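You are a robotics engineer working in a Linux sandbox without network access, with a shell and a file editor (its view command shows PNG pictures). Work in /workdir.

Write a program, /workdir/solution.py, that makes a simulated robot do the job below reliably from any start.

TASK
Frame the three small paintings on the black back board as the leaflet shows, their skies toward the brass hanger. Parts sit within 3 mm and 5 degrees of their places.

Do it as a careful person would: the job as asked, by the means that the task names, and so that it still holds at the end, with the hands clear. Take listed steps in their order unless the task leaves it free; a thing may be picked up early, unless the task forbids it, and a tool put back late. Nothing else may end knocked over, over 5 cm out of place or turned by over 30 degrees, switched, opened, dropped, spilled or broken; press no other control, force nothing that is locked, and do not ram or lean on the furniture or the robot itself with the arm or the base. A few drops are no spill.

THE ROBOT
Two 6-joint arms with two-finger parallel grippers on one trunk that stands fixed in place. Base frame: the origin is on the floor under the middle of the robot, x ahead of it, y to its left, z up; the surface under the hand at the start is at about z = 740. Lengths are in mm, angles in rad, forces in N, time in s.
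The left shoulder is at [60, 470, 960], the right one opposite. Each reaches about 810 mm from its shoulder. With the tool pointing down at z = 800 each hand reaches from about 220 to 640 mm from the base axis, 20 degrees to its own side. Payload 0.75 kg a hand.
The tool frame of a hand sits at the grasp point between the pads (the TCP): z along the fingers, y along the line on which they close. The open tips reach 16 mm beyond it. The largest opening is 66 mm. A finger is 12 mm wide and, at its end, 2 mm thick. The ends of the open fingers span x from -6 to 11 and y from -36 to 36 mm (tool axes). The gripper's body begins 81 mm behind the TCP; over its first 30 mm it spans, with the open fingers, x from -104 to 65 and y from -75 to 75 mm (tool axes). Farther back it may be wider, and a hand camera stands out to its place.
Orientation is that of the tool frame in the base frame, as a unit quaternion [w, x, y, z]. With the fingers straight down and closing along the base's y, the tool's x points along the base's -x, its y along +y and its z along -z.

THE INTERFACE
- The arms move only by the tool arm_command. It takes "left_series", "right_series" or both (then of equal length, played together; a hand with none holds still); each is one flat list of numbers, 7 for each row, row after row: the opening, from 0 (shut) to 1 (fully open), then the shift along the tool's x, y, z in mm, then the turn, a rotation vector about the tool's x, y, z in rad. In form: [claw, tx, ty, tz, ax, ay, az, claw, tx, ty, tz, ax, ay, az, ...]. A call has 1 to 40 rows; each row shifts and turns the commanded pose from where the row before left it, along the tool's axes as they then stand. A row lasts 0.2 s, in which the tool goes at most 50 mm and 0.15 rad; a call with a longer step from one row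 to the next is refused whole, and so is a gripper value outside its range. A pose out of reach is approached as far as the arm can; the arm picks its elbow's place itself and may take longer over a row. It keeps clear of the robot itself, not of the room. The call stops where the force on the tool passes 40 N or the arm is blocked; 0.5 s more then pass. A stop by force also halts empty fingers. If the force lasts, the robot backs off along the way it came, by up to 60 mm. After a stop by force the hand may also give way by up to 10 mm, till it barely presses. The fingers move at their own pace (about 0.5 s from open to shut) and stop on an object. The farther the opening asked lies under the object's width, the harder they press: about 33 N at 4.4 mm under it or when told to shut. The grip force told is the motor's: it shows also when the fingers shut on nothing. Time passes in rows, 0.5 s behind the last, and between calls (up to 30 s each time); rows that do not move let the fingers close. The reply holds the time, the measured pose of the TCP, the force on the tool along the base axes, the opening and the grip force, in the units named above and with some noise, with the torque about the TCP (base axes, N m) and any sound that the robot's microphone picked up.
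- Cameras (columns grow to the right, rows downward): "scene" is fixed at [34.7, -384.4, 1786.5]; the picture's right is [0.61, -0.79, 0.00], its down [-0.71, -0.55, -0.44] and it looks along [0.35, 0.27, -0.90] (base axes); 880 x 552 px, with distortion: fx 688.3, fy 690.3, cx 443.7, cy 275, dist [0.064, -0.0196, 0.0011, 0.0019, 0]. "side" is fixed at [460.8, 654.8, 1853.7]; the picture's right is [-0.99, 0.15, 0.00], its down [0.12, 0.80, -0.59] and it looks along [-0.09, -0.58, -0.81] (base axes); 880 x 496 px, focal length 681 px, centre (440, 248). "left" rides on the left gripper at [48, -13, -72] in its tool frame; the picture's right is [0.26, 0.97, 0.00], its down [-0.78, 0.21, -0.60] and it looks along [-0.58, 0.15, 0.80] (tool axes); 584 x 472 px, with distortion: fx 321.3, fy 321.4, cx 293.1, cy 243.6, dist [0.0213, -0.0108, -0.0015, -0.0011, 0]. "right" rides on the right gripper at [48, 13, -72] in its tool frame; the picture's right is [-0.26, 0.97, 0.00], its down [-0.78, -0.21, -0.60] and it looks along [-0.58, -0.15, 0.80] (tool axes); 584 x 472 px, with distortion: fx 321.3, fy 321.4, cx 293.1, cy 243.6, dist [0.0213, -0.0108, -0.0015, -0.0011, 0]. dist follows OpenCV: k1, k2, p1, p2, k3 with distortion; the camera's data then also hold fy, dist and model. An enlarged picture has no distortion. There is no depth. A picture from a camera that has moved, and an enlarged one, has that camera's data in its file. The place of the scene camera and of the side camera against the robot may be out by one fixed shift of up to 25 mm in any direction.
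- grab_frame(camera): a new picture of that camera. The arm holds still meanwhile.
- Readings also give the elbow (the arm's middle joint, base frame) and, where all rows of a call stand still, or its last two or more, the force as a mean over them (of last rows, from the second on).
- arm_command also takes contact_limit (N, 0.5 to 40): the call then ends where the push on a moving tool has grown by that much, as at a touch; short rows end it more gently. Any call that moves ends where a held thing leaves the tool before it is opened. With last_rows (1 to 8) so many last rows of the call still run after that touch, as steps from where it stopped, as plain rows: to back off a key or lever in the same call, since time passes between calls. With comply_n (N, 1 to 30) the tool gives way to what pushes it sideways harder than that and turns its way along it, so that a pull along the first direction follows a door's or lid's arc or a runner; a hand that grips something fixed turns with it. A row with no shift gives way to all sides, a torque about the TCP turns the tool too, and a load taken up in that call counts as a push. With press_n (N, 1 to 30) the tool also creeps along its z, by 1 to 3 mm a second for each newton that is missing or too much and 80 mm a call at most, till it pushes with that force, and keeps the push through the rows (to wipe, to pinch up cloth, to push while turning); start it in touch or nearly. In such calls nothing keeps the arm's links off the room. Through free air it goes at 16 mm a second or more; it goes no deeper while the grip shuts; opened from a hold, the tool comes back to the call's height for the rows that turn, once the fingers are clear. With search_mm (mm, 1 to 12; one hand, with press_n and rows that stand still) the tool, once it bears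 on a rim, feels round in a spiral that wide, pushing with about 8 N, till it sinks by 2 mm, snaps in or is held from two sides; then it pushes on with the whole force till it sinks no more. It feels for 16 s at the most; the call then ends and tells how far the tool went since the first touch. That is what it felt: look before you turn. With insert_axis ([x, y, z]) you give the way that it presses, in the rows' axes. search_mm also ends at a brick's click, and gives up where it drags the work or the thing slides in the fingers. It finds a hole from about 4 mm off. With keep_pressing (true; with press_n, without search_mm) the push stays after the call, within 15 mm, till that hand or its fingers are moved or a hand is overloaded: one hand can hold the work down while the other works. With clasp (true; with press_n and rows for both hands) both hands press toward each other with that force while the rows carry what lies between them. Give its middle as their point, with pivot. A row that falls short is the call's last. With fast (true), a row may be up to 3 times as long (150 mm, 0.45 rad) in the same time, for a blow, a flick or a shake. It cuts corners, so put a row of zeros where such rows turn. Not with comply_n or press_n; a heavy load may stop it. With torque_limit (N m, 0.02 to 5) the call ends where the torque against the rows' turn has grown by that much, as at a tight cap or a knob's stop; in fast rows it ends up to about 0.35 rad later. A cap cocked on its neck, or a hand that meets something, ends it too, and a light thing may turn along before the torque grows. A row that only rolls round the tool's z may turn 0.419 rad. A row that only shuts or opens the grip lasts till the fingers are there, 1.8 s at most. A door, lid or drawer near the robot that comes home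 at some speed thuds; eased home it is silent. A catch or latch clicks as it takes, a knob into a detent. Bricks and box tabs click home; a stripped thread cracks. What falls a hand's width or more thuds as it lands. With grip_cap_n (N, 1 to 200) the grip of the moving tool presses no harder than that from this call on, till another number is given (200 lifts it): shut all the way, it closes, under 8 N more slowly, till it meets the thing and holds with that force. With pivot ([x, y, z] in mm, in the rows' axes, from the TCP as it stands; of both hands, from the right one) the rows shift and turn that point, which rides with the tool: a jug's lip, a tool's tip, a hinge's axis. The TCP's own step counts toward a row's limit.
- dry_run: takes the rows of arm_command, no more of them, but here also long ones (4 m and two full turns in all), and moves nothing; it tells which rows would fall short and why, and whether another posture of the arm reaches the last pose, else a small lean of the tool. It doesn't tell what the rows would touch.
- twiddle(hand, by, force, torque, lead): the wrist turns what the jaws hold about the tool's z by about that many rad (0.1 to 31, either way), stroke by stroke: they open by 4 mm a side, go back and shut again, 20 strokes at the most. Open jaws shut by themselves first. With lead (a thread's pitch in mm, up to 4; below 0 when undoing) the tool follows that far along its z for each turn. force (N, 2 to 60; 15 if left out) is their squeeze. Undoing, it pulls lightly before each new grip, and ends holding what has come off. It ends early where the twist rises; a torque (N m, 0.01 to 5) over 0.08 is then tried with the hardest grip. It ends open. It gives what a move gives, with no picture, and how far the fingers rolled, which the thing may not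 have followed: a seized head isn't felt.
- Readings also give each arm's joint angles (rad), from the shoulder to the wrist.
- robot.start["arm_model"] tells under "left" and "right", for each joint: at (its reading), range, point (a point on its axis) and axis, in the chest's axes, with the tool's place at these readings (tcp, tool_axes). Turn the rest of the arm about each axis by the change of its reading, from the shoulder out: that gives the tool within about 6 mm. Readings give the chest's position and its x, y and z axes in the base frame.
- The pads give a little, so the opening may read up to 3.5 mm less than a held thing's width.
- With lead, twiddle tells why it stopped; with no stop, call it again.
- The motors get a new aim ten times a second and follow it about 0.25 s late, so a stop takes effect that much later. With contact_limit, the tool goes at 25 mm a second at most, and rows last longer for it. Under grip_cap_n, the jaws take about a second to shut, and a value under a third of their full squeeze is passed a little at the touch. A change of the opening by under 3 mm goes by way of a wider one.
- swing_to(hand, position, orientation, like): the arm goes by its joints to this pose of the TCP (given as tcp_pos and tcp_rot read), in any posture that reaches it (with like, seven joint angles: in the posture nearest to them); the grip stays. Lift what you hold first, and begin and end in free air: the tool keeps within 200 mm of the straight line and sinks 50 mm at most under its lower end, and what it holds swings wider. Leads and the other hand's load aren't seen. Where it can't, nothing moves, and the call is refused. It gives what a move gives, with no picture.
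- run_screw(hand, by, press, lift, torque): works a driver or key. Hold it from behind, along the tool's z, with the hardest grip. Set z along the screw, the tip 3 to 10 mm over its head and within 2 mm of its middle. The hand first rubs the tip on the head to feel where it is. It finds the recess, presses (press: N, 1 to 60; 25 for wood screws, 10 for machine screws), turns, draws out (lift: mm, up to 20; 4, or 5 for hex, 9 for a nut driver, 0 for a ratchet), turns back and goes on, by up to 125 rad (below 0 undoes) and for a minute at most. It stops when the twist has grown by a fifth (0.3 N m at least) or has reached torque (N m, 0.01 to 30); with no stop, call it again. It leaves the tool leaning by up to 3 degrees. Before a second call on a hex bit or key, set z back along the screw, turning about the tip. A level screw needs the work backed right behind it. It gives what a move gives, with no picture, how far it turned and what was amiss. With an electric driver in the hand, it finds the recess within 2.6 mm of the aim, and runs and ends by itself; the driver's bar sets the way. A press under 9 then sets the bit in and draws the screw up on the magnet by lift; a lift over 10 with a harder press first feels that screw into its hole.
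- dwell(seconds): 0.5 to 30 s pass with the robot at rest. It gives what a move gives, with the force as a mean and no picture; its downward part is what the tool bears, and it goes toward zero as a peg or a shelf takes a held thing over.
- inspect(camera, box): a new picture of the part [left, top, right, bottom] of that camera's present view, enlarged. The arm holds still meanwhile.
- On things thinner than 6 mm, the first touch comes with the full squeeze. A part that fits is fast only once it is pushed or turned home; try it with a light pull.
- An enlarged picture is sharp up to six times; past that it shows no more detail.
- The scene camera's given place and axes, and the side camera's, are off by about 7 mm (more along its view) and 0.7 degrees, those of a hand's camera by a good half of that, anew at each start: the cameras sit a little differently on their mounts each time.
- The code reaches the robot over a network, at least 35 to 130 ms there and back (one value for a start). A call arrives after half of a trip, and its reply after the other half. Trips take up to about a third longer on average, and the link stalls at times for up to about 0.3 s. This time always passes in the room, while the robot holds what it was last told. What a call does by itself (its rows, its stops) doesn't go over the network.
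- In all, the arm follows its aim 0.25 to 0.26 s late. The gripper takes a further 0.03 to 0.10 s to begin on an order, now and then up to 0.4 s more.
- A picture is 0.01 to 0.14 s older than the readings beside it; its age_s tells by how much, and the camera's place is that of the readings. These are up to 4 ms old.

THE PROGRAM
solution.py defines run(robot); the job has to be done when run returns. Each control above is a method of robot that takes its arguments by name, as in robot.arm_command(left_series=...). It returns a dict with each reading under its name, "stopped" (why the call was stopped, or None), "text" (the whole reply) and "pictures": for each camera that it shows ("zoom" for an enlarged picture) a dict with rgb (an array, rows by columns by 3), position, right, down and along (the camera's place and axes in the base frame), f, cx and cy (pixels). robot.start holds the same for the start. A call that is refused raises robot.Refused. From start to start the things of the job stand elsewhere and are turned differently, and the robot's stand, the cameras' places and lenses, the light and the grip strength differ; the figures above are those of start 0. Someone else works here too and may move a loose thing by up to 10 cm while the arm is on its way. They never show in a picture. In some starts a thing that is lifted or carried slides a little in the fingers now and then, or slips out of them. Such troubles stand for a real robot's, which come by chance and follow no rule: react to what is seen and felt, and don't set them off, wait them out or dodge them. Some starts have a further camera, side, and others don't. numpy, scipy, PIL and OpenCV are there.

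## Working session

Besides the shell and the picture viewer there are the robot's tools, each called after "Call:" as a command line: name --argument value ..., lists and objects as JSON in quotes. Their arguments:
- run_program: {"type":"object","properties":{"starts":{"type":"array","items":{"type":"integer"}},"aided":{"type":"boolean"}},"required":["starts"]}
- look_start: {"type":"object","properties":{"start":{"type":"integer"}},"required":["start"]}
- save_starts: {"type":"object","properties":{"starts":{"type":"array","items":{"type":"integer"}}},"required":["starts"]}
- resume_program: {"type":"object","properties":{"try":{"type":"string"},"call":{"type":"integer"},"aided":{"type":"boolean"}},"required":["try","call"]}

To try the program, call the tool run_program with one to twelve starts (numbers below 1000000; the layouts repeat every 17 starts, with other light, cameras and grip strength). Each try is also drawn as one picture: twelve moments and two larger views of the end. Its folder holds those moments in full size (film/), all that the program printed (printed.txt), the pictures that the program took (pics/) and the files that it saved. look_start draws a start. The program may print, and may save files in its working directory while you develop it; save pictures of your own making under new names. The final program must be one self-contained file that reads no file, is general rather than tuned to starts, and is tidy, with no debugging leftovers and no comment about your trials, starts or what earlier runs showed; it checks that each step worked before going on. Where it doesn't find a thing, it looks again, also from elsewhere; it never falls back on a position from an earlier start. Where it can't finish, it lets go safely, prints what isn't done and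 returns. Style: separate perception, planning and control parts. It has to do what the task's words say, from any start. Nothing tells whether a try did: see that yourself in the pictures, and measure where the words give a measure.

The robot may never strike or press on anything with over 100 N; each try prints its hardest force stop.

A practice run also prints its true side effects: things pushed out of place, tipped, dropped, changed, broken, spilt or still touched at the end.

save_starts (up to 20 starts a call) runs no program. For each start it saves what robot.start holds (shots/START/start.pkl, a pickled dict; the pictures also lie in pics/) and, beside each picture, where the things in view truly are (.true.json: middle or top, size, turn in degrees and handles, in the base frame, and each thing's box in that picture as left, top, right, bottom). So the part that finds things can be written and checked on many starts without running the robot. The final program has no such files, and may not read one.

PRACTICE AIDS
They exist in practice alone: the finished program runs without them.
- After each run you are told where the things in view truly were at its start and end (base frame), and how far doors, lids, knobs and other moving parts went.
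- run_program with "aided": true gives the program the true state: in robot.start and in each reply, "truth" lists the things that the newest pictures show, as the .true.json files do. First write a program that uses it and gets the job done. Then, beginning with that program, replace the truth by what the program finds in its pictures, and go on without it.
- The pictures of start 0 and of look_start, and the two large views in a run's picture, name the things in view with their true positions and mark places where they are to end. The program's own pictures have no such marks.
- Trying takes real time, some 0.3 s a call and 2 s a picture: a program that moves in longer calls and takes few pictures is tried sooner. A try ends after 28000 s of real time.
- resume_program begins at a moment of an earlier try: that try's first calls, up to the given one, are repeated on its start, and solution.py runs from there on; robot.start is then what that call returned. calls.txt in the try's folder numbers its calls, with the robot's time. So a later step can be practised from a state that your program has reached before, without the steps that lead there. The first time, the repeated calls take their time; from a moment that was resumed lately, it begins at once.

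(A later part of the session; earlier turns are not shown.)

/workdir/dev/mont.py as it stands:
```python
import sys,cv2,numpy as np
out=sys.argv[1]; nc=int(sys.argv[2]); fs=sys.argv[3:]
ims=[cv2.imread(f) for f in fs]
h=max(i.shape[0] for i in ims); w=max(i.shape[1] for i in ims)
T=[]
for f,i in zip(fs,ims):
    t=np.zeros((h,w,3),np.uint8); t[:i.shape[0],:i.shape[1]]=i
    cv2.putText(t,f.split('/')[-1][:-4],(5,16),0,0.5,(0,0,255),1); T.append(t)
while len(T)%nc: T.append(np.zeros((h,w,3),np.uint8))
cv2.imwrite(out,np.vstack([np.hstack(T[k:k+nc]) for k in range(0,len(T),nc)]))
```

```bash
cd /workdir && cat dev/lg.sh; ls; ls runs | tail -14; ls runs/031_start75 | head -20; ls runs/031_start75/pics | sed -n '1,400p' | grep png | tr '\n' ' '
```

```text
#!/bin/bash
# lg.sh RUNFOLDER FROM [TO]
awk -F'[][]' -v a=$2 -v b=${3:-99999} '$2+0>=a && $2+0<=b' /workdir/runs/$1*/log.txt | sed -e 's/  */ /g' -e 's/\[ /[/g' | cut -c1-${W:-200}
__pycache__
dev
pics
runs
shots
solution.py
src
start0
tab.py
v
030_start58
030_start61
031_start62
031_start64
031_start65
031_start68
031_start69
031_start71
031_start72
031_start73
031_start74
031_start75
031_start76
031_start77
calls.txt
film
film.png
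fit_006.jpg
fit_007.jpg
fit_008.jpg
fit_009.jpg
fit_010.jpg
fit_011.jpg
fit_012.jpg
fit_013.jpg
fit_016.jpg
fit_018.jpg
fit_020.jpg
fit_025.jpg
fit_027.jpg
fit_029.jpg
fit_031.jpg
fit_033.jpg
fit_045.jpg
000_left.png 000_right.png 000_scene.png 000_side.png 007_scene.png 008_zoom.png 009_zoom.png 010_zoom.png 011_zoom.png 012_zoom.png 013_zoom.png 014_zoom.png 015_zoom.png 020_left.png 022_left.png 025_left.png 032_right.png 034_right.png 037_right.png 040_right.png 042_right.png 056_right.png 060_right.png 080_right.png 083_right.png 1005_right.png 1008_right.png 1023_right.png 1025_right.png 102_right.png 1046_scene.png 1047_zoom.png 1048_zoom.png 1049_zoom.png 1051_right.png 1053_right.png 1068_right.png 1071_right.png 1085_right.png 1087_right.png 1117_scene.png 1118_zoom.png 1119_zoom.png 111_left.png 1120_zoom.png 1122_right.png 1124_right.png 1135_right.png 113_left.png 1140_right.png 1143_right.png 1150_right.png 130_left.png 135_left.png 138_left.png 144_left.png 157_left.png 163_left.png 165_left.png 167_left.png 180_left.png 185_left.png 188_left.png 192_left.png 205_left.png 210_left.png 214_left.png 216_left.png 229_left.png 237_left.png 240_left.png 244_left.png 259_left.png 265_left.png 272_right.png 274_right.png 287_right.png 292_right.png 295_right.png 299_right.png 349_right.png 352_right.png 355_right.png 359_right.png 396_right.png 399_right.png 402_right.png 410_right.png 464_right.png 469_right.png 486_scene.png 487_zoom.png 488_zoom.png 489_zoom.png 490_zoom.png 491_zoom.png 493_right.png 495_right.png 509_right.png 514_right.png 517_right.png 527_right.png 546_right.png 552_right.png 554_right.png 556_right.png 568_right.png 573_right.png 577_right.png 587_right.png 602_right.png 607_right.png 610_right.png 612_right.png 618_scene.png 619_zoom.png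 620_zoom.png 621_zoom.png 623_right.png 625_right.png 638_right.png 646_scene.png 647_zoom.png 648_zoom.png 649_zoom.png 653_right.png 658_scene.png 659_zoom.png 660_zoom.png 661_zoom.png 663_right.png 665_right.png 695_scene.png 696_zoom.png 697_zoom.png 698_zoom.png 701_right.png 703_right.png 737_scene.png 738_zoom.png 739_zoom.png 740_zoom.png 744_right.png 746_right.png 781_scene.png 782_zoom.png 783_zoom.png 784_zoom.png 788_right.png 790_right.png 806_right.png 809_right.png 827_right.png 829_right.png 885_scene.png 886_zoom.png 887_zoom.png 888_zoom.png 892_right.png 894_right.png 908_right.png 911_right.png 927_right.png 929_right.png 982_scene.png 983_zoom.png 984_zoom.png 985_zoom.png 989_right.png 991_right.png 
```

```bash
cd /workdir && cat src/15_things.py src/40_world.py src/45_eyes.py
```

```text
# ======================================================================================================
# Shapes of the things and of the fingers
# ======================================================================================================

TABLE = 740.0
TABLE_COLOUR = (150, 152, 152)
SLAB = 11.0
BLOCK_TOP = 18.3
PIN_TOP = 21.0
FINGER_TIP = 15.6


class Kind:
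    """A kind of thing, lying one way up. Its frame sits under its middle, with x along its length."""

    def __init__(self, name, solids, half, height):
        self.name, self.solids, self.half, self.height = name, solids, np.array(half, float), height
        self.bounds = np.abs(np.concatenate([solid.corners for solid in solids])[:, :2]).max(0)
        self.upright, self.rolled = self, []


def painting(name, side, borders, colours):
    """A painting with its sky toward +x; the colours are those of its bands between the borders."""
    foot, canvas = rectangle(-48, 48, -27, 27), rectangle(-47.85, 47.85, -26.85, 26.85)

    def paint(points):
        return np.array(colours, float)[np.searchsorted(borders, points[:, 0])]

    return Kind(name, [Solid([ring(foot, 0), ring(canvas, 18)], colours[0], side, paint)], (48, 27), 18.0)


def moulding(name, half):
    """A mitred moulding with its gold lip toward +y.

    After a fall it may lie on its outer side, its inner side or its face. Each of these rolled kinds comes
    a quarter turn nearer to upright when it is tipped toward its +y.
    """
    def mitred(y0, y1):
        return np.array([(y0 + 11 - half, y0), (half - 11 - y0, y0), (half - 11 - y1, y1), (y1 + 11 - half, y1)])

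    def lying(frame, half_width, height):
        pieces = ((mitred(-10.96, 10.96), (0, 19), (115, 85, 75), (50, 35, 28)),
                  (mitred(6.12, 10.38), (19, 20.6), (240, 205, 105), (150, 110, 35)))
        return Kind(name, [Solid([apply(frame, ring(outline, z)) for z in levels], top, side)
                           for outline, levels, top, side in pieces], (half, half_width), height)

    kind = lying(np.eye(4), 11, 20.6)
    kind.rolled = [lying(pose((0, 9.5, 11), rot("x", deg(90))), 9.5, 22),
                   lying(pose((0, 9.5, 11), rot("x", deg(90)) @ rot("z", np.pi)), 9.5, 22),
                   lying(pose((0, -0.9, 20), rot("x", deg(5.3)) @ rot("y", np.pi)), 11, 21)]
    for rolled in kind.rolled:
        rolled.upright = kind
    return kind


def back_board():
    """The board with its hanger toward +y, three blocks and eight pins."""
    slab, hanger = rectangle(-132.9, 132.9, -83.9, 83.9), rectangle(-14, 14, 83.9, 110)
    solids = [Solid([ring(slab, 1.5), ring(slab, SLAB)], (70, 68, 68), (30, 30, 30), faint=(0,)),
              Solid([ring(hanger, 2.8), ring(hanger, 5.9)], (190, 145, 50))]
    for x in (-70, 0, 70):
        foot, top = rectangle(x - 19.65, x + 19.65, -40.7, 40.7), rectangle(x - 17.85, x + 17.85, -38.9, 38.9)
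        solids.append(Solid([ring(foot, SLAB), ring(foot, 15.6), ring(top, BLOCK_TOP)],
                            (235, 190, 135), (150, 110, 70), faint=(0,)))
    angles = np.arange(10) * np.pi / 5
    circle = np.c_[np.cos(angles), np.sin(angles)]
    for place, signs in itertools.product(((85, 73), (122, 42)), itertools.product((-1, 1), repeat=2)):
        centre = np.multiply(place, signs)
        solids.append(Solid([ring(centre + radius * circle, z) for radius, z in ((3, SLAB), (3, 19), (2, PIN_TOP))],
                            (215, 170, 120), (190, 145, 100), faint=(0,)))
    return Kind("back board", solids, (133, 84), PIN_TOP)


def fingers(opening):
    """The two finger wedges in the tool's frame, then two rough solids for what the fingers' roots hide."""
    dark, solids = (35, 35, 33), []
    tip, root = rectangle(-2.35, 7.6, 0, 1.78), rectangle(-20.25, 17.78, 4.91, 24.03)
    for sign in (1, -1):
        solids.append(Solid([ring((outline + (0, opening / 2)) * (1, sign), z)
                             for outline, z in ((tip, FINGER_TIP), (root, -35))], dark, dark))
    x, z = np.array([(18, -33), (24.5, -38), (27.5, -46), (26, -55), (22, -75), (-26, -75), (-27, -50), (-19.5, -33)]).T
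    for sign in (1, -1):
        solids.append(Solid([np.c_[x, np.full(len(x), sign * (opening / 2 + y)), z] for y in (5, 26)],
                            dark, dark, faint=(0, 1)))
    return solids


BOARD = back_board()
FOREST = painting("forest painting", (27, 56, 32), (12, 18, 34),
                  ((80, 148, 88), (90, 120, 135), (170, 202, 205), (150, 195, 230)))
LAKE = painting("lake painting", (23, 43, 79), (1, 18), ((100, 158, 228), (115, 132, 195), (190, 220, 250)))
FIELD = painting("field painting", (106, 86, 23), (7, 14), ((250, 220, 73), (120, 130, 160), (243, 230, 180)))
LONG = moulding("long moulding", 131.8)
SHORT = moulding("short moulding", 82.9)
PAINTINGS = (FOREST, LAKE, FIELD)

# The leaflet's steps: each lists its parts with their places in the board's frame.
STEPS = (
    [(kind, flat_pose(x, 0, SLAB, deg(90))) for kind, x in zip(PAINTINGS, (-70, 0, 70))],
    [(LONG, flat_pose(0, -73, SLAB, 0)), (LONG, flat_pose(0, 73, SLAB, deg(180)))],
    [(SHORT, flat_pose(-122, 0, SLAB, deg(-90))), (SHORT, flat_pose(122, 0, SLAB, deg(90)))],
)

CAMERA_MOUNT = {
    "left": pose((48.2, -12.7, -73.2), Rotation.from_rotvec([-0.5441, -0.4186, 1.2652]).as_matrix()),
    "right": pose((48.4, 12.9, -72.9), Rotation.from_rotvec([-0.4477, -0.5830, 1.7601]).as_matrix()),
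}

# ======================================================================================================
# Perception: the belief about arms, cameras and things
# ======================================================================================================

FIXED_CAMERAS = ("scene", "side")
JOINT_ERROR = np.array([0.02, 0.015, 0.015, 0.045, 0.025, 0.07])
WOBBLE = spread(0.5, 0.12)
LIES_FLAT = spread((1.5, 1.5, 0.15), (0.05, 0.05, 1.5))
SLID_IN_HAND = spread((6, 0.7, 4), (1.5, 4, 1))
MOVED_FLAT = spread((60, 60, 0.15), (0.05, 0.05, 30))
MOVED_ANYHOW = spread((60, 60, 15), (15, 15, 30))


def corners_of(kind, z=0.0):
    return ring(rectangle(-kind.half[0], kind.half[0], -kind.half[1], kind.half[1]), z)


class Thing:
    """A thing is lost, lies loose, is held by a hand, or sits at a place on the board."""

    def __init__(self, kind):
        self.kind, self.known, self.holder, self.place = kind, False, None, None
        self.seen_before = False

    @property
    def loose(self):
        return self.known and self.holder is None and self.place is None


class World:
    """A Kalman filter over the arms' joint errors, the cameras' true places and the things' poses.

    Each entry has six numbers. The wobble is what an arm's joint errors leave unexplained near its present
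    posture. A held thing's pose is kept in the frame of that hand's camera.
    """

    def __init__(self):
        self.board = Thing(BOARD)
        self.parts = [Thing(kind) for step in STEPS for kind, _ in step]
        self.things = [self.board] + self.parts
        keys = self.things + list(itertools.product(("joints", "wobble"), SIDES)) + list(SIDES + FIXED_CAMERAS)
        self.rows = {key: slice(6 * i, 6 * i + 6) for i, key in enumerate(keys)}
        self.value = {key: np.eye(4) for key in keys}
        self.covariance = np.eye(6 * len(keys))
        self.read_joints, self.opening = {}, {}
        for side in SIDES:
            self.reset(("joints", side), np.zeros(6), np.diag(JOINT_ERROR ** 2))
            self.reset(("wobble", side), np.eye(4), WOBBLE)
            self.reset(side, CAMERA_MOUNT[side], spread(3.5, 0.3))
        for name in FIXED_CAMERAS:
            self.reset(name, np.eye(4), spread(16, 0.7))

    @property
    def lost(self):
        return [thing for thing in self.things if not thing.known]

    @property
    def seated(self):
        return [part for part in self.parts if part.place is not None]

    def reset(self, key, value, covariance):
        rows = self.rows[key]
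        self.covariance[rows], self.covariance[:, rows] = 0, 0
        self.value[key], self.covariance[rows, rows] = value, covariance

    def loosen(self, key, covariance):
        self.covariance[self.rows[key], self.rows[key]] += covariance

    def note_reading(self, side, joints, opening):
        """Take in an arm's reading; its wobble is forgotten as it moves."""
        key = ("wobble", side)
        kept = np.exp(-np.abs(joints - self.read_joints.get(side, joints)).max() / 0.2)
        self.covariance[self.rows[key]] *= kept
        self.covariance[:, self.rows[key]] *= kept
        self.loosen(key, (1 - kept ** 2) * WOBBLE)
        self.value[key] = nudged(np.eye(4), kept * difference(np.eye(4), self.value[key]))
        self.read_joints[side], self.opening[side] = joints, opening

    def tool(self, side):
        return forward(side, self.read_joints[side] + self.value["joints", side]) @ self.value["wobble", side]

    def joints_to_read(self, side, tool):
        """What an arm's joints read when its tool truly is at a pose."""
        return joints_for(side, tool @ inverse(self.value["wobble", side])) - self.value["joints", side]

    def camera(self, picture):
        return (self.tool(picture.name) if picture.name in SIDES else picture.told) @ self.value[picture.name]

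    def in_hand(self, thing):
        return self.value[thing.holder] @ self.value[thing]

    def pose_of(self, thing):
        if thing.holder:
            return self.tool(thing.holder) @ self.in_hand(thing)
        return self.value[thing] if thing.place is None else self.value[self.board] @ thing.place

    def misfit(self, part, place):
        """How far a part's corners lie from where they belong, at the most."""
        corners, at = corners_of(part.kind), inverse(self.pose_of(self.board) @ place) @ self.pose_of(part)
        return np.linalg.norm(apply(at, corners) - corners, axis=1).max()

    def perched(self, part):
        """Whether a loose part rests on something other than the table."""
        return part.loose and apply(self.pose_of(part), corners_of(part.kind))[:, 2].max() > TABLE + 6

    def heights(self, points, but):
        """The height of whatever lies at these points, leaving out one thing."""
        bodies = [Body(thing.kind.solids, FROM_ABOVE @ self.pose_of(thing))
                  for thing in self.things if thing.known and not thing.holder and thing is not but]
        rays = apply(FROM_ABOVE, points.reshape(-1, 3))
        return np.maximum(FROM_ABOVE[2, 3] - cast_rays(bodies, rays / rays[:, 2:])[0], TABLE).reshape(points.shape[:-1])

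    def resting(self, part, guess, eye):
        """How a part rests on the other things if, from the eye, it seems to lie on the table at the guess."""
        half, sight, at = part.kind.half - 2, eye - guess[:3, 3], guess
        foot = plane_points(np.eye(4), *(np.linspace(-h, h, int(h / 2)) for h in half)).reshape(-1, 3)
        for _ in range(3):
            under = self.heights(apply(flattened(at, TABLE), foot), part) - TABLE
            *slope, height = linprog((0, 0, 1), -np.c_[foot[:, :2], np.ones(len(foot))], -under,
                                     bounds=((-0.5, 0.5), (-0.4, 0.4), (0, None))).x
            at = pose(sight * height / sight[2]) @ guess @ pose(rotation=rot("y", -slope[0]) @ rot("x", slope[1]))
        return at

    def lay(self, thing, at, covariance):
        thing.known, thing.seen_before, thing.holder, thing.place = True, True, None, None
        self.reset(thing, at, covariance)

    def hold(self, thing, side, in_hand, covariance):
        thing.known, thing.holder, thing.place = True, side, None
        self.reset(thing, inverse(self.value[side]) @ in_hand, covariance)

    def expect(self, picture, thing):
        """The thing's pose in the picture's camera, and how a step of that pose follows from the entries."""
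        name, camera = picture.name, self.camera(picture)
        at = inverse(camera) @ self.pose_of(thing)
        slope = np.zeros((6, len(self.covariance)))
        slope[:, self.rows[thing]] = np.eye(6)
        if thing.holder != name:
            slope[:, self.rows[name]] = -adjoint(inverse(at))
            if name in SIDES:
                by_tool = -adjoint(inverse(self.value[name] @ at))
                slope[:, self.rows["wobble", name]] = by_tool
                slope[:, self.rows["joints", name]] = by_tool @ tool_jacobian(
                    name, self.read_joints[name] + self.value["joints", name])
        return at, slope

    def doubt(self, picture, thing):
        slope = self.expect(picture, thing)[1]
        return slope @ self.covariance @ slope.T

    def surprise(self, picture, thing, fit):
        """The squared number of standard deviations between a fit and what was expected."""
        miss = difference(self.expect(picture, thing)[0], fit.at)
        return miss @ np.linalg.solve(np.eye(6) + fit.trust @ self.doubt(picture, thing), fit.trust @ miss)

    def absorb(self, expectation, fit):
        """Update all entries by a fit; the expectation is a function that gives a pose and its slope."""
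        before, change = dict(self.value), np.zeros(len(self.covariance))
        for _ in range(3):
            at, slope = expectation()
            shared = self.covariance @ slope.T
            gain = shared @ np.linalg.inv(np.eye(6) + fit.trust @ slope @ shared)
            change = gain @ (fit.trust @ (difference(at, fit.at) + slope @ change) + fit.pull)
            for key, rows in self.rows.items():
                old = before[key]
                self.value[key] = old + change[rows] if old.ndim == 1 else nudged(old, change[rows])
        self.covariance -= gain @ fit.trust @ shared.T
        self.covariance = (self.covariance + self.covariance.T) / 2

WORK_AREA = (212, 830, -760, 540)
SEATED_WITHIN = 1.3
BOARD_WIDTHS = (spread(0.7, 0.5), spread((7, 7, 0.7), (0.5, 0.5, 4)))
PART_WIDTHS = (spread(0.7, 0.5), spread((7, 7, 2), (2, 2, 4)))
GRIP_WIDTHS = (spread(0.3, 0.3), spread((5, 1, 3), (1, 5, 1)), spread((14, 1.5, 7), (2, 12, 2)))


def area_around(point, half):
    return point[0] - half, point[0] + half, point[1] - half, point[1] + half


class Eyes:
    """Takes pictures, fits the things' shapes to them and passes what it finds on to the world."""

    def __init__(self, robot, world):
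        self.robot, self.world = robot, world
        self.gains = {name: np.ones(3) for name in SIDES + FIXED_CAMERAS}
        self.fixed = [name for name in FIXED_CAMERAS if name in robot.start["pictures"]]
        self.tool_in_camera = {}
        for side in SIDES:
            picture = self.prepare(Picture(side, robot.start["pictures"][side]))
            self.tool_in_camera[side] = inverse(picture.told) @ forward(side, world.read_joints[side])
            self.calibrate(picture)

    def take(self, name):
        """A new picture. That of a hand also tells where the arm has come to rest since its last reading."""
        world, picture = self.world, Picture(name, self.robot.grab_frame(camera=name)["pictures"][name])
        if name in SIDES:
            tool = picture.told @ self.tool_in_camera[name]
            world.note_reading(name, sharpened(name, world.read_joints[name], tool), world.opening[name])
        return self.prepare(picture)

    def prepare(self, picture):
        gains = table_gains(picture, self.world.camera(picture), list(self.bodies(picture).values()))
        if gains is not None:
            self.gains[picture.name] = gains
        picture.balance(self.gains[picture.name])
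        return picture

    def zoom(self, picture, points):
        """An enlarged picture of some points given in the camera's frame; the same picture if they lie outside."""
        pixels = picture.distort(picture.project(points))
        size = np.array([picture.width, picture.height])
        half = size * min(max((np.ptp(pixels, axis=0) / size).max(), 1 / 6), 1) / 2
        middle = np.clip((pixels.min(0) + pixels.max(0)) / 2, half, size - half)
        box = [float(value) for value in np.r_[np.ceil(middle - half), np.floor(middle + half)]]
        zoom = Picture(picture.name, self.robot.inspect(camera=picture.name, box=box)["pictures"]["zoom"])
        zoom.balance(self.gains[picture.name])
        return zoom

    def close_up(self, picture, kind, at, margin):
        """A picture fit for measuring a kind at a pose: a fixed camera's is enlarged, a hand's is good as it is."""
        if picture.name in SIDES:
            return picture
        x, y = kind.bounds + margin
        return self.zoom(picture, apply(at, ring(rectangle(-x, x, -y, y), 10)))

    def bodies(self, picture):
        """All known things in the camera's frame, and the fingers of the hand that bears the camera."""
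        world, back = self.world, inverse(self.world.camera(picture))
        bodies = {thing: Body(thing.kind.solids, back @ world.pose_of(thing), thing.holder is not None)
                  for thing in world.things if thing.known}
        if picture.name in SIDES:
            bodies[picture.name] = Body(fingers(world.opening[picture.name]), inverse(world.value[picture.name]), True)
        return bodies

    def load_of(self, thing):
        return self.world.seated if thing is self.world.board else []

    def others(self, picture, thing):
        return [body for key, body in self.bodies(picture).items() if key not in [thing] + self.load_of(thing)]

    def fit(self, picture, thing, kind, at, covariance):
        """Fit a thing, with what sits on it, from a starting pose. The fit also gets a likeness and a share in view."""
        own = [Body(kind.solids, at)] + [Body(part.kind.solids, at @ part.place) for part in self.load_of(thing)]
        everything = own + self.others(picture, thing)
        fit = fit_bodies(picture, everything, list(range(len(own))), at, covariance)
        fit.kind, (fit.likeness, fit.in_view) = kind, likeness(picture, everything, 0, kind)
        return fit

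    def accept(self, picture, thing, fit):
        """Take in a fit. If it is too surprising, the thing rather than the camera is held to have moved."""
        world = self.world
        for movement in (SLID_IN_HAND if thing.holder else MOVED_FLAT, MOVED_ANYHOW):
            if world.surprise(picture, thing, fit) > 36:
                world.loosen(thing, movement)
        world.absorb(lambda: world.expect(picture, thing), fit)

    def best_fit(self, picture, thing, at, covariances):
        """Fit with wider and wider covariances till the edges agree. Returns the best fit, or None if all are poor."""
        fits = []
        for covariance in covariances:
            fits.append(self.fit(picture, thing, thing.kind, at, covariance))
            if fits[-1].support > 0.7 and fits[-1].weakest > 0.6:
                break
        fit = max(fits, key=lambda fit: fit.support + 0.3 * fit.weakest - 0.04 * fits.index(fit))
        least = 0.5 if fit.likeness < 0.55 else 0.35 if thing.loose and thing is not self.world.board else 0
        return fit if fit.support > 0.6 and fit.count > 12 and fit.weakest > least else None

    def track(self, picture, thing, widths=None):
        """Refine a thing's pose where it is expected. Returns whether the picture shows it there."""
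        at, doubt = self.world.expect(picture, thing)[0], self.world.doubt(picture, thing)
        widths = widths or (BOARD_WIDTHS if thing is self.world.board else PART_WIDTHS)
        fit = self.best_fit(picture, thing, at, [2 * doubt + width for width in widths])
        if fit:
            self.accept(picture, thing, fit)
        return fit is not None

    def in_view(self, picture, thing):
        """The share of a thing that the picture should show."""
        bodies = self.bodies(picture)
        return likeness(picture, list(bodies.values()), list(bodies).index(thing), thing.kind)[1]

    def identify(self, picture, thing, at, tilts):
        """The best fit near a pose, either way round, or None if it does not convince.

        The tilts, in degrees, tell how far the pose may be off. A thing seen before may have rolled over since.
        """
        upright, covariance, fits = thing.kind.upright, spread((5, 5, 8), (*tilts, 2.5)), []
        for kind in [upright] + upright.rolled * thing.seen_before:
            if not any(fit.support > 0.9 and fit.weakest > 0.8 and fit.likeness > 0.75 for fit in fits[:2]):
                fits += [self.fit(picture, thing, kind, at @ flat_pose(0, 0, 0, flip), covariance)
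                         for flip in (0, np.pi)]
        fit = max(fits, key=lambda fit: merit(picture, fit))
        support, weakest = (0.65, 0.6) if fit.kind is upright else (0.8, 0.7)
        shown = fit.count > (12 if fit.in_view > 0.7 else 120)
        alike = fit.likeness > (0.4 if fit.weakest > 0.9 and upright not in PAINTINGS else 0.55)
        agrees = fit.support > support and fit.weakest > weakest and alike
        return fit if shown and agrees and not self.is_double(thing, self.world.camera(picture) @ fit.at) else None

    def find(self, picture, thing, area=WORK_AREA):
        """Search a picture for a thing, which may lie on the table or rest on others. Returns whether it is found."""
        world, camera, upright = self.world, self.world.camera(picture), thing.kind.upright
        load = [(part.kind, part.place) for part in self.load_of(thing)]
        guesses = [guess for guess in candidates(picture, camera, upright, load, area, self.others(picture, thing))
                   if not self.is_double(thing, guess)]
        for guess in guesses[:6]:
            rest = guess if thing is world.board else world.resting(thing, guess, camera[:3, 3])
            close = self.close_up(picture, upright, inverse(camera) @ rest, 25)
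            flat = self.identify(close, thing, inverse(camera) @ guess, (2, 2) if close.name in SIDES else (0.8, 0.8))
            perched = rest[2, 3] > TABLE + 1 and self.identify(close, thing, inverse(camera) @ rest, (12, 3))
            fit = max(filter(None, (flat, perched)), key=lambda fit: merit(close, fit), default=None)
            if fit:
                thing.kind, found = fit.kind, camera @ fit.at
                if fit is perched:
                    world.lay(thing, found, spread((30, 30, 6), (12, 4, 10)))
                elif not thing.known or abs(wrap(yaw_of(found) - yaw_of(world.pose_of(thing)))) > deg(20):
                    world.lay(thing, flattened(found, TABLE), MOVED_FLAT)
                self.accept(close, thing, fit)
                return True
        return False

    def is_double(self, thing, guess):
        """Whether a guess for a moulding lies along another moulding that is known already."""
        for other in self.world.parts:
            if other.known and other is not thing and {thing.kind.upright, other.kind.upright} <= {LONG, SHORT}:
                relative = inverse(self.world.pose_of(other)) @ guess
                if abs(relative[1, 0]) < 0.2 and box_distance(relative[:3, 3], other.kind.half) < 4:
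                    return True
        return False

    def check_seat(self, picture, part):
        """Measure a part against its place. If it does not sit there, it counts as loose from now on."""
        world = self.world
        wanted = world.expect(picture, world.board)[0] @ part.place
        fit = self.best_fit(picture, part, wanted, (spread((1, 1, 1.5), (1, 0.7, 0.5)), spread(4, (8, 4, 3))))
        if fit and fit.apparent_shift(wanted) < SEATED_WITHIN:
            return True
        world.lay(part, world.pose_of(part), spread(4, (8, 4, 3)))
        if fit:
            self.accept(picture, part, fit)
        return False

    def review(self, picture):
        """Check all things in a picture that should show them, and search it for those that are lost."""
        world = self.world
        for thing in [thing for thing in world.things if thing.loose]:
            close = self.close_up(picture, thing.kind, world.expect(picture, thing)[0], 25)
            thing.known = self.track(close, thing)
            if thing is world.board and thing.known:
                for part in world.seated:
                    self.check_seat(close, part)
        self.seek(picture)

    def seek(self, picture, area=WORK_AREA):
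        """Search for all lost things; each one that is found makes the search for the others easier."""
        while any([self.find(picture, thing, area) for thing in self.world.lost]):
            pass

    def calibrate(self, picture):
        """Find where a hand's camera truly sits from the outline of the fingers in its picture."""
        world, side = self.world, picture.name
        solids, at = fingers(world.opening[side]), inverse(world.value[side])
        edges = EdgeSamples(picture, [Body(solids, at)], [0], 1.0)
        inward = cast_rays([Body(solids, at)], picture.rays(edges.pixels + edges.normal))[1][:, 0] == 0
        outward, wedge = edges.normal * np.where(inward, -1, 1)[:, None], edges.solid < 2
        shift = np.zeros(3)
        for step, gap in ((2.0, 6), (0.7, 2.5)):
            shifts = shift + step * np.array(list(itertools.product(range(-6, 7), repeat=3)))
            pixels = picture.project(apply(at, edges.local[wedge] + shifts[:, None]))
            outer, inner = (picture.sample(pixels + sign * gap * outward[wedge]).mean(-1) for sign in (1, -1))
            contrast = np.tanh(3 * (outer - inner) / (outer + inner + 10)) * picture.contains(pixels, gap)
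            shift = shifts[contrast.sum(1).argmax()]
        at = at @ pose(shift)
        fit = fit_bodies(picture, [Body(solids[:2], at), Body(solids[2:], at)], [0], at, spread(1.0, 0.3))
        fit.weaken(spread(0.5, 0.5))

        def expectation():
            slope = np.zeros((6, len(world.covariance)))
            slope[:, world.rows[side]] = -adjoint(world.value[side])
            return inverse(world.value[side]), slope

        if fit.support > 0.6:
            world.absorb(expectation, fit)
        return fit.support > 0.6
```

```bash
cd /workdir && cat src/60_control.py; W=230 dev/lg.sh 031_start75 700 880 | grep -v "fit scene \(back\|fore\|lake\|field\|long\)" | grep -v SEAT | grep -v "sup 0.[0-6]" | head -90; cd runs/031_start75; python3 ../../dev/mont.py /tmp/m.png 3 pics/649_zoom.png pics/698_zoom.png pics/740_zoom.png pics/784_zoom.png pics/788_right.png pics/790_right.png pics/806_right.png pics/809_right.png pics/827_right.png
```

```text
# ======================================================================================================
# Control
# ======================================================================================================

FULL_OPENING = 66.0
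SAG = np.array([0.0, 0.011, -0.006, 0.0, 0.004, 0.0])
PLAY = np.array([0.004, 0.015, 0.007, 0.005, 0.005, 0.005])
STIFFNESS = np.array([185e3, 185e3, 185e3, 30e3, 30e3, 10e3])
LEVER = np.array([500.0, 500, 300, 200, 200, 100])
ROW_STEP = np.repeat((27.0, 0.08, 0.13), (3, 3, 6))
DAMPING = 0.15
LIGHT_LAG, FIRM_LAG = 8.0, 14.0


class Trouble(Exception):
    """A step did not go as planned; the things have to be looked at again."""


class Arm:
    """Moves one arm to true poses. Each joint trails its aim by a play that friction causes; the aim leads by it.

    The lag is how far a slow descent has fallen behind its aim: the arm is soft, so a touch shows as lag.
    What friction adds to the lag is forgiven once the tool sinks freely.
    """

    def __init__(self, robot, world, side):
        self.robot, self.world, self.side = robot, world, side
        self.claw, self.lag = 1.0, 0.0
        self.take_in(robot.start)
        self.aim = self.joints - SAG

    @property
    def tool(self):
        return self.world.tool(self.side)

    @property
    def joints(self):
        return self.world.read_joints[self.side]

    @property
    def opening(self):
        return self.world.opening[self.side]

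    def take_in(self, reading):
        self.world.note_reading(self.side, joints_in(reading, self.side), reading[self.side + "_gripper_width"])

    def send(self, aims):
        """Command a series of joint aims. A stop raises Trouble."""
        path = [self.aim]
        for aim in aims:
            step = np.r_[difference(forward(self.side, path[-1]), forward(self.side, aim)), aim - path[-1]]
            path += list(np.linspace(path[-1], aim, int(np.abs(step / ROW_STEP).max()) + 2)[1:])
        for first in range(0, len(path) - 1, 40):
            piece = path[first:first + 41]
            tools = [forward(self.side, joints) for joints in piece]
            rows = np.ravel([[self.claw, *difference(a, b)] for a, b in zip(tools, tools[1:])])
            reply = self.robot.arm_command(**{self.side + "_series": rows.tolist()})
            self.take_in(reply)
            self.aim = self.joints if reply["stopped"] else piece[-1]
            if reply["stopped"]:
                raise Trouble(f"the {self.side} arm was stopped: {reply['stopped']}")

    def follow(self, tools, free=True):
        """Go through true tool poses. A long move in free air also shows where the aim stands."""
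        start = last = self.joints
        lead, aims = np.clip(self.aim + SAG - start, -PLAY, PLAY), []
        for goal in self.world.joints_to_read(self.side, np.asarray(tools)):
            moving = np.abs(goal - last) * LEVER > 0.3
            lead, last = np.where(moving, np.copysign(PLAY, goal - last), lead), np.where(moving, goal, last)
            aims.append(last - SAG + lead)
        self.lag = 0.0
        self.send(aims)
        if free:
            miss, slack = self.joints - last, np.where(np.abs(last - start) > 0.05, 0.0, PLAY)
            self.aim = self.aim + 0.7 * (miss - np.clip(miss, -slack, slack))

    def travel(self, tool):
        self.follow(path_between(self.side, self.tool, tool))

    def rise(self, height, pace=22.0):
        self.follow(path_between(self.side, self.tool, within_reach(self.side, raised(self.tool, height), REACH + 6), pace))

    def nudge(self, shift, turn):
        """Move the aim by a small shift and turn along the base's axes; a stretched arm rather tilts its hand."""
        back, weights = self.tool[:3, :3].T, np.repeat((3.0, 100.0), 3)
        slope = tool_jacobian(self.side, self.joints + self.world.value["joints", self.side])
        step = np.linalg.lstsq(np.r_[weights[:, None] * slope, np.diag(DAMPING * LEVER)],
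                               np.r_[weights * np.r_[back @ shift, back @ turn], np.zeros(6)], rcond=None)[0]
        self.send([self.aim + step / 2, self.aim + step])

    def creep(self, goal, held=np.eye(4), tolerance=1.0, reach=40.0, steps=30, lag=FIRM_LAG):
        """Bring a frame that rides with the tool down to a goal in small steps, mending its sideways miss on the way.

        Turns are weighed by how far they move a point at the reach. The descent ends early at the given lag.
        """
        for _ in range(steps):
            at = self.tool @ held
            shift, turn = goal[:3, 3] - at[:3, 3], goal[:3, :3] @ difference(at, goal)[3:]
            turn *= reach * np.abs(turn) > tolerance * np.array([2.0, 2.0, 1.0])
            sideways = np.hypot(*shift[:2])
            aligned = sideways < tolerance and not turn[2]
            if shift[2] > -1 or aligned and self.lag > lag - 0.5:
                break
            drop = np.clip(min(0.5 - shift[2], lag - self.lag), 0, 2.5 if aligned else 1.0)
            self.nudge(np.r_[shift[:2] * min(0.7, 1.5 / sideways), -drop], np.clip(0.8 * turn, -0.02, 0.02))
            sunk = at[2, 3] - (self.tool @ held)[2, 3]
            self.lag = max(self.lag + drop - sunk - max(sunk - 0.5, 0), 0)

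    def push(self, force):
        """Lead the joints so far that the tool bears down with about this force."""
        down = self.tool[:3, :3].T @ (0, 0, -force)
        extra = tool_jacobian(self.side, self.joints)[:3].T @ down / STIFFNESS
        lead = np.clip(self.aim + SAG - self.joints, -PLAY, PLAY)
        self.send([self.joints - SAG + np.where(np.abs(extra) > 0.3 * PLAY, np.copysign(PLAY, extra), lead) + extra])

    def relax(self):
        """Take back any push: aim where the arm is."""
        self.send([self.joints - SAG])

    def set_opening(self, opening):
        """Choose the opening that the next move brings with it."""
        self.claw = float(np.clip(opening / FULL_OPENING, 0, 1))

    def grip(self, opening):
        self.set_opening(opening)
        self.send([self.aim] * 2)

    def swing(self, joints):
        """Go by the joints to a posture in free air."""
        count = int(np.ceil(np.abs(joints - self.joints).max() / 0.06)) + 1
        self.send(self.aim + eased(count)[:, None] * (joints - SAG - self.aim))
[708] creep True 11 z 767.0 1.8,-0.3,23.7/4 2.1,0.9,21.3/4 3.2,1.8,20.8/4 1.7,0.5,19.2/4 1.2,0.4,18.3/4 1.3,0.9,15.6/4 1.2,0.9,13.9/4 -0.5,0.2,11.5/4 -1.2,-0.1,8.5/3 -0.7,-0.0,6.5/4 -0.9,-0.0,3.5/4 -1.6,-0.6,0.1/4
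[710] mv r n3 to [377. -301. 821.] miss [2.8 0.1 0.1] dq [1 -141 -22 0 163 0] e [-2.3 1.9 -3.6 -3.3 -6.5 -2.9]
[711] mv r n2 to [377. -310. 821.] miss [-0.2 -0.3 1.7] dq [-20 -14 23 3 -1 -4] e [-0.6 -3.1 -2.9 0.2 9.8 2.9]
[713] mv r n18 to [377. -336. 784.] miss [2.7 0.8 2. ] dq [-556 285 151 1255 220 4660] e [2. -3.6 -4.5 4.3 1.6 2.6]
[723] creep True 10 z 749.0 2.8,0.8,22.0/3 3.0,0.7,20.6/6 2.4,1.0,18.8/10 1.4,0.9,16.9/10 0.3,-0.1,13.1/10 -0.1,-1.1,11.1/7 -0.3,-0.7,8.4/4 -1.2,-0.2,6.6/3 -1.8,0.0,4.4/1 -1.0,0.0,1.2/1 -0.3,0.2,-0.8/-1
[725] mv r n14 to [377. -376. 793.] miss [2.5 1. 3.9] dq [-125 -96 5 -161 73 83] e [4.2 -10.1 -4.9 -1.6 4.5 11.5]
[726] mv r n3 to [380. -375. 855.] miss [1.6 -0.2 0.3] dq [0 -184 10 -80 80 174] e [1.1 1.1 -6.2 -2.7 -0.1 4.7]
[728] mv r n51 to [318. -406. 987.] miss [-2.9 0.4 -0.6] dq [442 -607 -102 -1051 170 -2253] e [4.6 -17.5 18. -0.8 -13.7 4.5]
[731] surprise 2 sd [0.33 0.42 0.21 0.06 0.06 0.06] err [5.7 -0.1 -0.1 -0. 0. -0.7]
[732] fit scene short sup 0.99 wk 0.99 n 121 lk 0.87 v 1.00 d [0.17 -0.07 0.14 -0.24 -0.62 -0.03]
[732] surprise 1 sd [0.42 0.46 0.15 0.05 0.05 0.07] err [3.3 7.5 0. -0. -0.1 -0.7]
[733] fit scene short@1 sup 1.00 wk 0.96 n 214 lk 0.86 v 1.00 d [-1.87 3.39 6.56 -1.61 1.7 -3.78]
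[733] fit scene short@1 sup 0.94 wk 0.94 n 191 lk 0.56 v 1.00 d [1.61 -4.38 4.8 -0.21 -1.21 -3.87]
[733] fit scene short@2 sup 0.74 wk 0.11 n 153 lk 0.65 v 1.00 d [-1.08 -4.37 55.08 -0.11 0.06 -4.02]
[733] fit scene short@2 sup 0.80 wk 0.05 n 149 lk 0.28 v 1.00 d [-5.59 -14.68 -73.04 2.18 0.02 -4.07]
[733] surprise 53 sd [0.73 0.76 3.85 0.25 1.4 0.27] err [-2.9 -2.2 12.8 10.4 2.4 -179.7]
[733] MOVE short moulding right lean 0 off 18 cost 6.6 (array([365., -335.]), np.float64(180.0))
[736] mv r n60 to [347. -328. 896.] miss [0.7 0.1 -2.9] dq [1522 383 193 -26 -733 -2634] e [-1.5 12. -3.3 1.6 -1.4 -3.9]
[737] fit right short@1 sup 1.00 wk 1.00 n 60 lk 0.64 v 0.78 d [-1.31 3.39 -1.25 -0.21 -0.67 -1.33]
[737] surprise 32 sd [0.53 0.41 1.34 0.24 0.72 0.14] err [-3.3 -3.3 7.1 -5.3 -2.7 179.3]
[738] mv r n4 to [348. -329. 812.] miss [-0.8 -1.1 -0.6] dq [-22 224 56 37 -241 -30] e [1.4 -0.8 4.3 -9.5 -2.7 13. ]
[739] fit right short@1 sup 0.93 wk 0.93 n 102 lk 0.72 v 0.72 d [0.24 2.39 -4.06 2.26 -1.87 -0.48]
[739] surprise 46 sd [1.11 0.61 0.77 0.21 0.58 0.2 ] err [-2.7 -5.4 4.6 -3.4 -1.5 178.8]
[740] mv r n2 to [349. -330. 793.] miss [1.1 -1.2 -0. ] dq [-3 68 -22 0 -23 4] e [-3.4 0.3 -0.4 -4.2 -1.8 1.9]
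[753] creep True 13 z 770.0 1.1,-1.2,23.0/2 2.0,-1.1,21.7/6 2.4,-0.2,19.8/6 3.2,0.2,19.3/6 2.1,0.3,18.9/7 1.2,0.1,17.7/8 -0.1,0.3,16.7/8 0.3,0.3,14.5/8 0.2,0.4,12.4/7 -0.6,0.1,10.7/7 -1.7,-0.6,6.4/8 -2.7,-0.8,4.1/7 -1.0,-0.3,2.5/8
[755] fit right short@1* sup 0.86 wk 0.86 n 96 lk 0.69 v 0.59 d [-0.42 0.26 -3.39 1.37 -0.69 0.17]
[755] surprise 25 sd [0.51 0.15 0.33 0.26 0.26 0.14] err [-5.9 -6. 1.9 -2.6 1.1 178.5]
[756] mv r n3 to [349. -332. 824.] miss [1.8 -0.8 1.7] dq [-17 -147 -42 42 210 -50] e [-4.6 -4.3 -1.7 -0.3 0. -6.1]
[757] mv r n2 to [347. -335. 824.] miss [1.2 -1.7 1.4] dq [-4 -2 12 0 -4 7] e [-7. -5.1 1. 1. -0.3 -2.5]
[758] fit right short@1* sup 0.90 wk 0.86 n 103 lk 0.57 v 0.59 d [0.53 -0.1 -1.83 -0.16 -1.7 -0.46]
[758] surprise 60 sd [1.42 0.16 0.46 0.26 0.65 0.19] err [-4.6 -6.3 5.9 4.4 -0.2 179.5]
[759] mv r n2 to [345. -335. 805.] miss [-1.4 -2.4 -0.9] dq [24 34 49 -37 -128 43] e [-1.4 0.9 2.8 -9.5 4.7 5.3]
[760] mv r n2 to [345. -335. 784.] miss [-1.6 0.5 -1. ] dq [1 63 6 8 -78 -3] e [4.3 2.1 1.9 -1.8 0.1 4.1]
[769] creep True 9 z 739.0 1.7,-0.5,13.9/2 2.9,-0.1,10.4/2 2.4,-0.0,8.3/4 2.4,0.2,4.9/6 2.3,0.2,3.0/6 -2.9,-1.3,2.9/6 -3.8,-1.5,2.3/6 -4.0,-1.5,2.0/6 -4.3,-1.7,1.0/6 -4.8,-1.7,0.4/6
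[772] mv r n12 to [349. -334. 800.] miss [2.2 0.7 1.6] dq [0 -94 -9 1 103 -1] e [-0.2 -2.4 -4.2 -1.9 -0.3 0.1]
[772] MOVE short moulding right lean 0 off 18 cost 3.6 (array([365., -335.]), np.float64(180.0))
[773] mv r n3 to [351. -333. 855.] miss [1. 0.6 1.1] dq [0 -147 -44 1 192 -2] e [1.5 -3. -0.4 -3. -3.4 7.3]
[774] mv r n2 to [352. -333. 886.] miss [0.6 0.7 0.1] dq [-5 -12 -114 7 228 -12] e [-0.5 0.3 -0.7 3.2 -3.3 -1.6]
[775] fit right short@1 sup 0.96 wk 0.96 n 39 lk 0.71 v 0.74 d [2.25 0.06 0.93 0.51 -0.16 -0. ]
[775] surprise 3 sd [0.86 0.64 0.15 0.05 0.05 0.25] err [-4.2 -5. 0. 0. 0. 179.2]
[776] mv r n4 to [350. -333. 806.] miss [-3.8 -1.4 -1. ] dq [3 191 84 -2 -274 5] e [3.6 -1.8 8.1 -6.4 4.2 9.2]
[777] fit right short@1 sup 0.89 wk 0.89 n 97 lk 0.73 v 0.69 d [-0.86 1.25 1.54 1.03 0.04 -0.14]
[777] surprise 15 sd [0.71 0.52 0.15 0.05 0.05 0.16] err [-3.8 -5.4 0.1 0. 0.1 179.1]
[778] mv r n2 to [351. -333. 790.] miss [-0.2 1.1 0.2] dq [-4 49 -7 3 -53 -4] e [3.5 1.2 -3.3 -0.4 5. 1.6]
[790] creep True 12 z 767.0 -0.2,1.1,23.2/-2 1.5,-0.3,20.4/-0 2.0,-0.2,18.2/0 2.9,0.2,18.1/0 3.4,0.5,18.0/0 2.5,0.3,17.0/0 0.3,-0.3,15.7/0 -0.2,-0.5,13.8/2 -0.6,0.0,10.2/2 -1.0,-0.0,7.8/0 -1.0,-0.1,5.8/0 -1.8,-0.4,2.2/0 -1.1,0.4,0
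[792] mv r n3 to [350. -332. 822.] miss [1.9 1.9 1.4] dq [5 -156 -26 -11 185 13] e [1.4 -3.1 -2.1 3.5 -5.9 -5.9]
[793] mv r n2 to [347. -335. 822.] miss [-0.3 -1.2 0.8] dq [-6 -7 19 -3 0 8] e [-0.7 -3.7 1.7 -5.6 3.1 4.5]
[795] mv r n18 to [347. -361. 784.] miss [0.1 16.8 28.8] dq [-623 351 97 1218 285 4598] e [445.6 -346.8 -16.4 -799.6 -391. 1099.9]
[825] creep False 30 z 748.0 -0.1,2.5,38.5/66 0.7,1.6,37.6/48 1.2,-0.0,37.4/27 0.0,0.7,35.4/30 2.2,-0.1,34.9/32 1.7,1.7,33.6/39 2.5,1.3,32.8/36 2.3,0.4,31.2/39 2.4,0.1,28.9/29 1.3,1.6,27.8/35 1.6,1.9,26.6/35 2.6,0.6,23.4/23 2.0,2.
[827] mv r n14 to [343. -387. 807.] miss [10.4 9.9 26.8] dq [-114 -141 5 -206 100 144] e [130.9 -184.1 49. -56.9 -177.5 150.4]
[828] mv r n2 to [354. -377. 855.] miss [2.8 2.6 10.5] dq [0 -70 -16 -82 53 107] e [41.1 -62.5 18.7 -27.4 -62.4 56.2]
[830] mv r n50 to [293. -410. 987.] miss [-5. 5.9 0.3] dq [236 -337 -250 -841 663 -2516] e [35.4 -10.8 7.8 -7.5 4.1 30.3]
[833] surprise 2 sd [0.32 0.41 0.21 0.06 0.05 0.06] err [5.7 -0. -0.2 -0. 0. -0.7]
[834] fit scene short sup 0.99 wk 0.99 n 121 lk 0.87 v 1.00 d [0.18 -0.07 0.19 -0.22 -0.58 -0.03]
[834] surprise 1 sd [0.41 0.45 0.15 0.05 0.05 0.06] err [3.2 7.6 -0. -0.1 -0.1 -0.7]
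[835] fit scene short@1 sup 1.00 wk 0.96 n 214 lk 0.86 v 1.00 d [-1.48 2.85 6.23 -1.63 1.54 -1.31]
[835] fit scene short@1 sup 0.94 wk 0.94 n 191 lk 0.56 v 1.00 d [1.24 -3.9 4.39 -0.27 -1.01 -1.41]
[835] fit scene short@2 sup 0.74 wk 0.11 n 154 lk 0.65 v 1.00 d [-1.95 -5.57 57.92 0.12 0.03 -1.54]
[835] fit scene short@2 sup 0.81 wk 0.08 n 151 lk 0.26 v 1.00 d [-0.07 -14.7 -71.13 2.22 0.05 -1.58]
[835] surprise 51 sd [0.7 0.77 3.79 0.25 1.45 0.29] err [-3.4 -3.1 11.7 10.1 2.4 -179.2]
[835] MOVE short moulding right lean 0 off 18 cost 6.6 (array([365., -335.]), np.float64(180.0))
[838] mv r n60 to [346. -331. 895.] miss [-1.9 0.8 -3.6] dq [1515 399 195 -26 -741 -2594] e [11.1 9.5 2.6 -12.9 -0.8 18.2]
[839] fit right short@1 sup 1.00 wk 1.00 n 59 lk 0.65 v 0.76 d [-1.31 2.84 -0.51 -0.19 -0.68 -1.28]
[839] surprise 25 sd [0.51 0.41 1.32 0.24 0.72 0.15] err [-3.8 -4. 7. -5.3 -2.7 179.9]
[840] mv r n4 to [347. -331. 812.] miss [0.6 -2.1 0.9] dq [-35 225 51 51 -243 -52] e [-1.7 -1.7 -2.4 -14. 8.1 14. ]
[841] fit right short@1 sup 0.94 wk 0.94 n 103 lk 0.72 v 0.73 d [0.18 2.26 -3.89 2.08 -1.88 -0.49]
[841] surprise 41 sd [1.11 0.61 0.78 0.21 0.58 0.2 ] err [-3.2 -6. 4.7 -3.3 -1.6 179.3]
[842] mv r n2 to [348. -333. 794.] miss [-0.4 -1.3 0.9] dq [-2 70 -16 8 -34 -2] e [-3.9 -5.7 5. 2. -1.9 -3.3]
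[853] creep True 11 z 771.0 -0.4,-1.3,23.9/2 1.4,-0.7,20.9/2 2.6,0.7,19.2/4 2.6,0.7,18.6/4 1.6,0.2,17.3/4 0.6,-0.4,15.0/4 -0.4,-0.6,12.7/4 -1.2,-1.0,8.5/6 -2.0,-0.6,4.4/6 -0.2,0.2,4.5/6 -0.3,0.2,3.3/6 -0.2,0.2,-0.2/6
[855] fit right short@1* sup 0.85 wk 0.84 n 94 lk 0.67 v 0.59 d [-0.28 0.45 -3.3 1.72 -0.67 0.02]
[855] surprise 25 sd [0.51 0.16 0.33 0.26 0.26 0.13] err [-5.2 -6.4 2. -2.5 0.9 178.9]
[856] mv r n3 to [349. -333. 824.] miss [0.1 -1. 0.1] dq [-16 -147 -41 37 209 -44] e [0.6 -3. 4. -8.6 -4.8 9.4]
[857] mv r n2 to [348. -335. 824.] miss [-3.7 -1.8 -1.1] dq [-7 -1 1 10 4 -54] e [-0.3 -1.8 8. -0.6 5. 1.5]
[858] fit right short@1* sup 0.88 wk 0.83 n 98 lk 0.55 v 0.58 d [-0.06 -0.19 -1.1 0.07 -0.51 0.08]
[858] surprise 5 sd [0.48 0.11 0.26 0.18 0.23 0.1 ] err [-5.5 -5.9 4.1 1.4 0.6 179.1]
[859] mv r n2 to [348. -335. 804.] miss [-4.5 -2. -2.9] dq [-1 56 5 3 -79 -2] e [0. 5.9 5.3 -0.1 8.3 -2.2]
[860] mv r n2 to [348. -335. 783.] miss [0.1 -2. 0.2] dq [0 56 3 4 -79 -2] e [-5.4 -2.2 2.6 -1.1 -0.2 3.4]
[868] creep True 8 z 739.0 -0.1,2.1,15.2/-8 0.2,1.7,12.7/-10 0.2,0.9,9.6/-10 1.1,0.3,6.3/-10 1.5,0.3,3.2/-10 0.7,-0.1,2.0/-10 -0.3,-0.8,1.7/-10 -0.6,-0.8,1.4/-10 -1.1,-0.9,-0.2/-9
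[871] mv r n12 to [350. -337. 799.] miss [1.4 0.4 1.1] dq [0 -91 -9 -5 100 6] e [-0.3 -4.3 1.7 -0.3 -7.4 -11.9]
[871] MOVE short moulding right lean 0 off 18 cost 3.6 (array([365., -335.]), np.float64(180.0))
[872] mv r n3 to [351. -336. 855.] miss [-0.1 -0.4 0.9] dq [0 -147 -45 -6 192 8] e [1.2 -3.4 0.9 -4.7 1. 1.8]
[873] mv r n2 to [348. -334. 886.] miss [-0.4 -1.9 -0.6] dq [20 -45 -67 -20 156 52] e [-4.8 -0.2 2.7 0. 0.7 -7.5]
[874] fit right short@1 sup 0.99 wk 0.99 n 40 lk 0.72 v 0.72 d [0.77 -0.47 0.85 0.51 -0.1 -0.14]
[874] surprise 1 sd [0.85 0.63 0.15 0.05 0.05 0.25] err [-3.7 -4.5 0. 0. 0. 179.3]
[875] mv r n4 to [348. -333. 806.] miss [-1.8 -0.2 -1.8] dq [7 196 76 0 -278 13] e [4.7 7.1 -2.3 -7.1 8.1 8.9]
[876] fit right short@1 sup 0.88 wk 0.87 n 91 lk 0.74 v 0.70 d [-0.65 0.8 0.95 -0.09 0.02 -0.13]
[876] surprise 2 sd [0.7 0.52 0.15 0.05 0.05 0.16] err [-3.5 -4.9 0.1 0. 0. 179.2]
[877] mv r n2 to [348. -334. 790.] miss [-0.7 0.1 -1.3] dq [-8 39 5 8 -60 -10] e [0.2 5. -1.4 2.9 1.7 -2.2]
```

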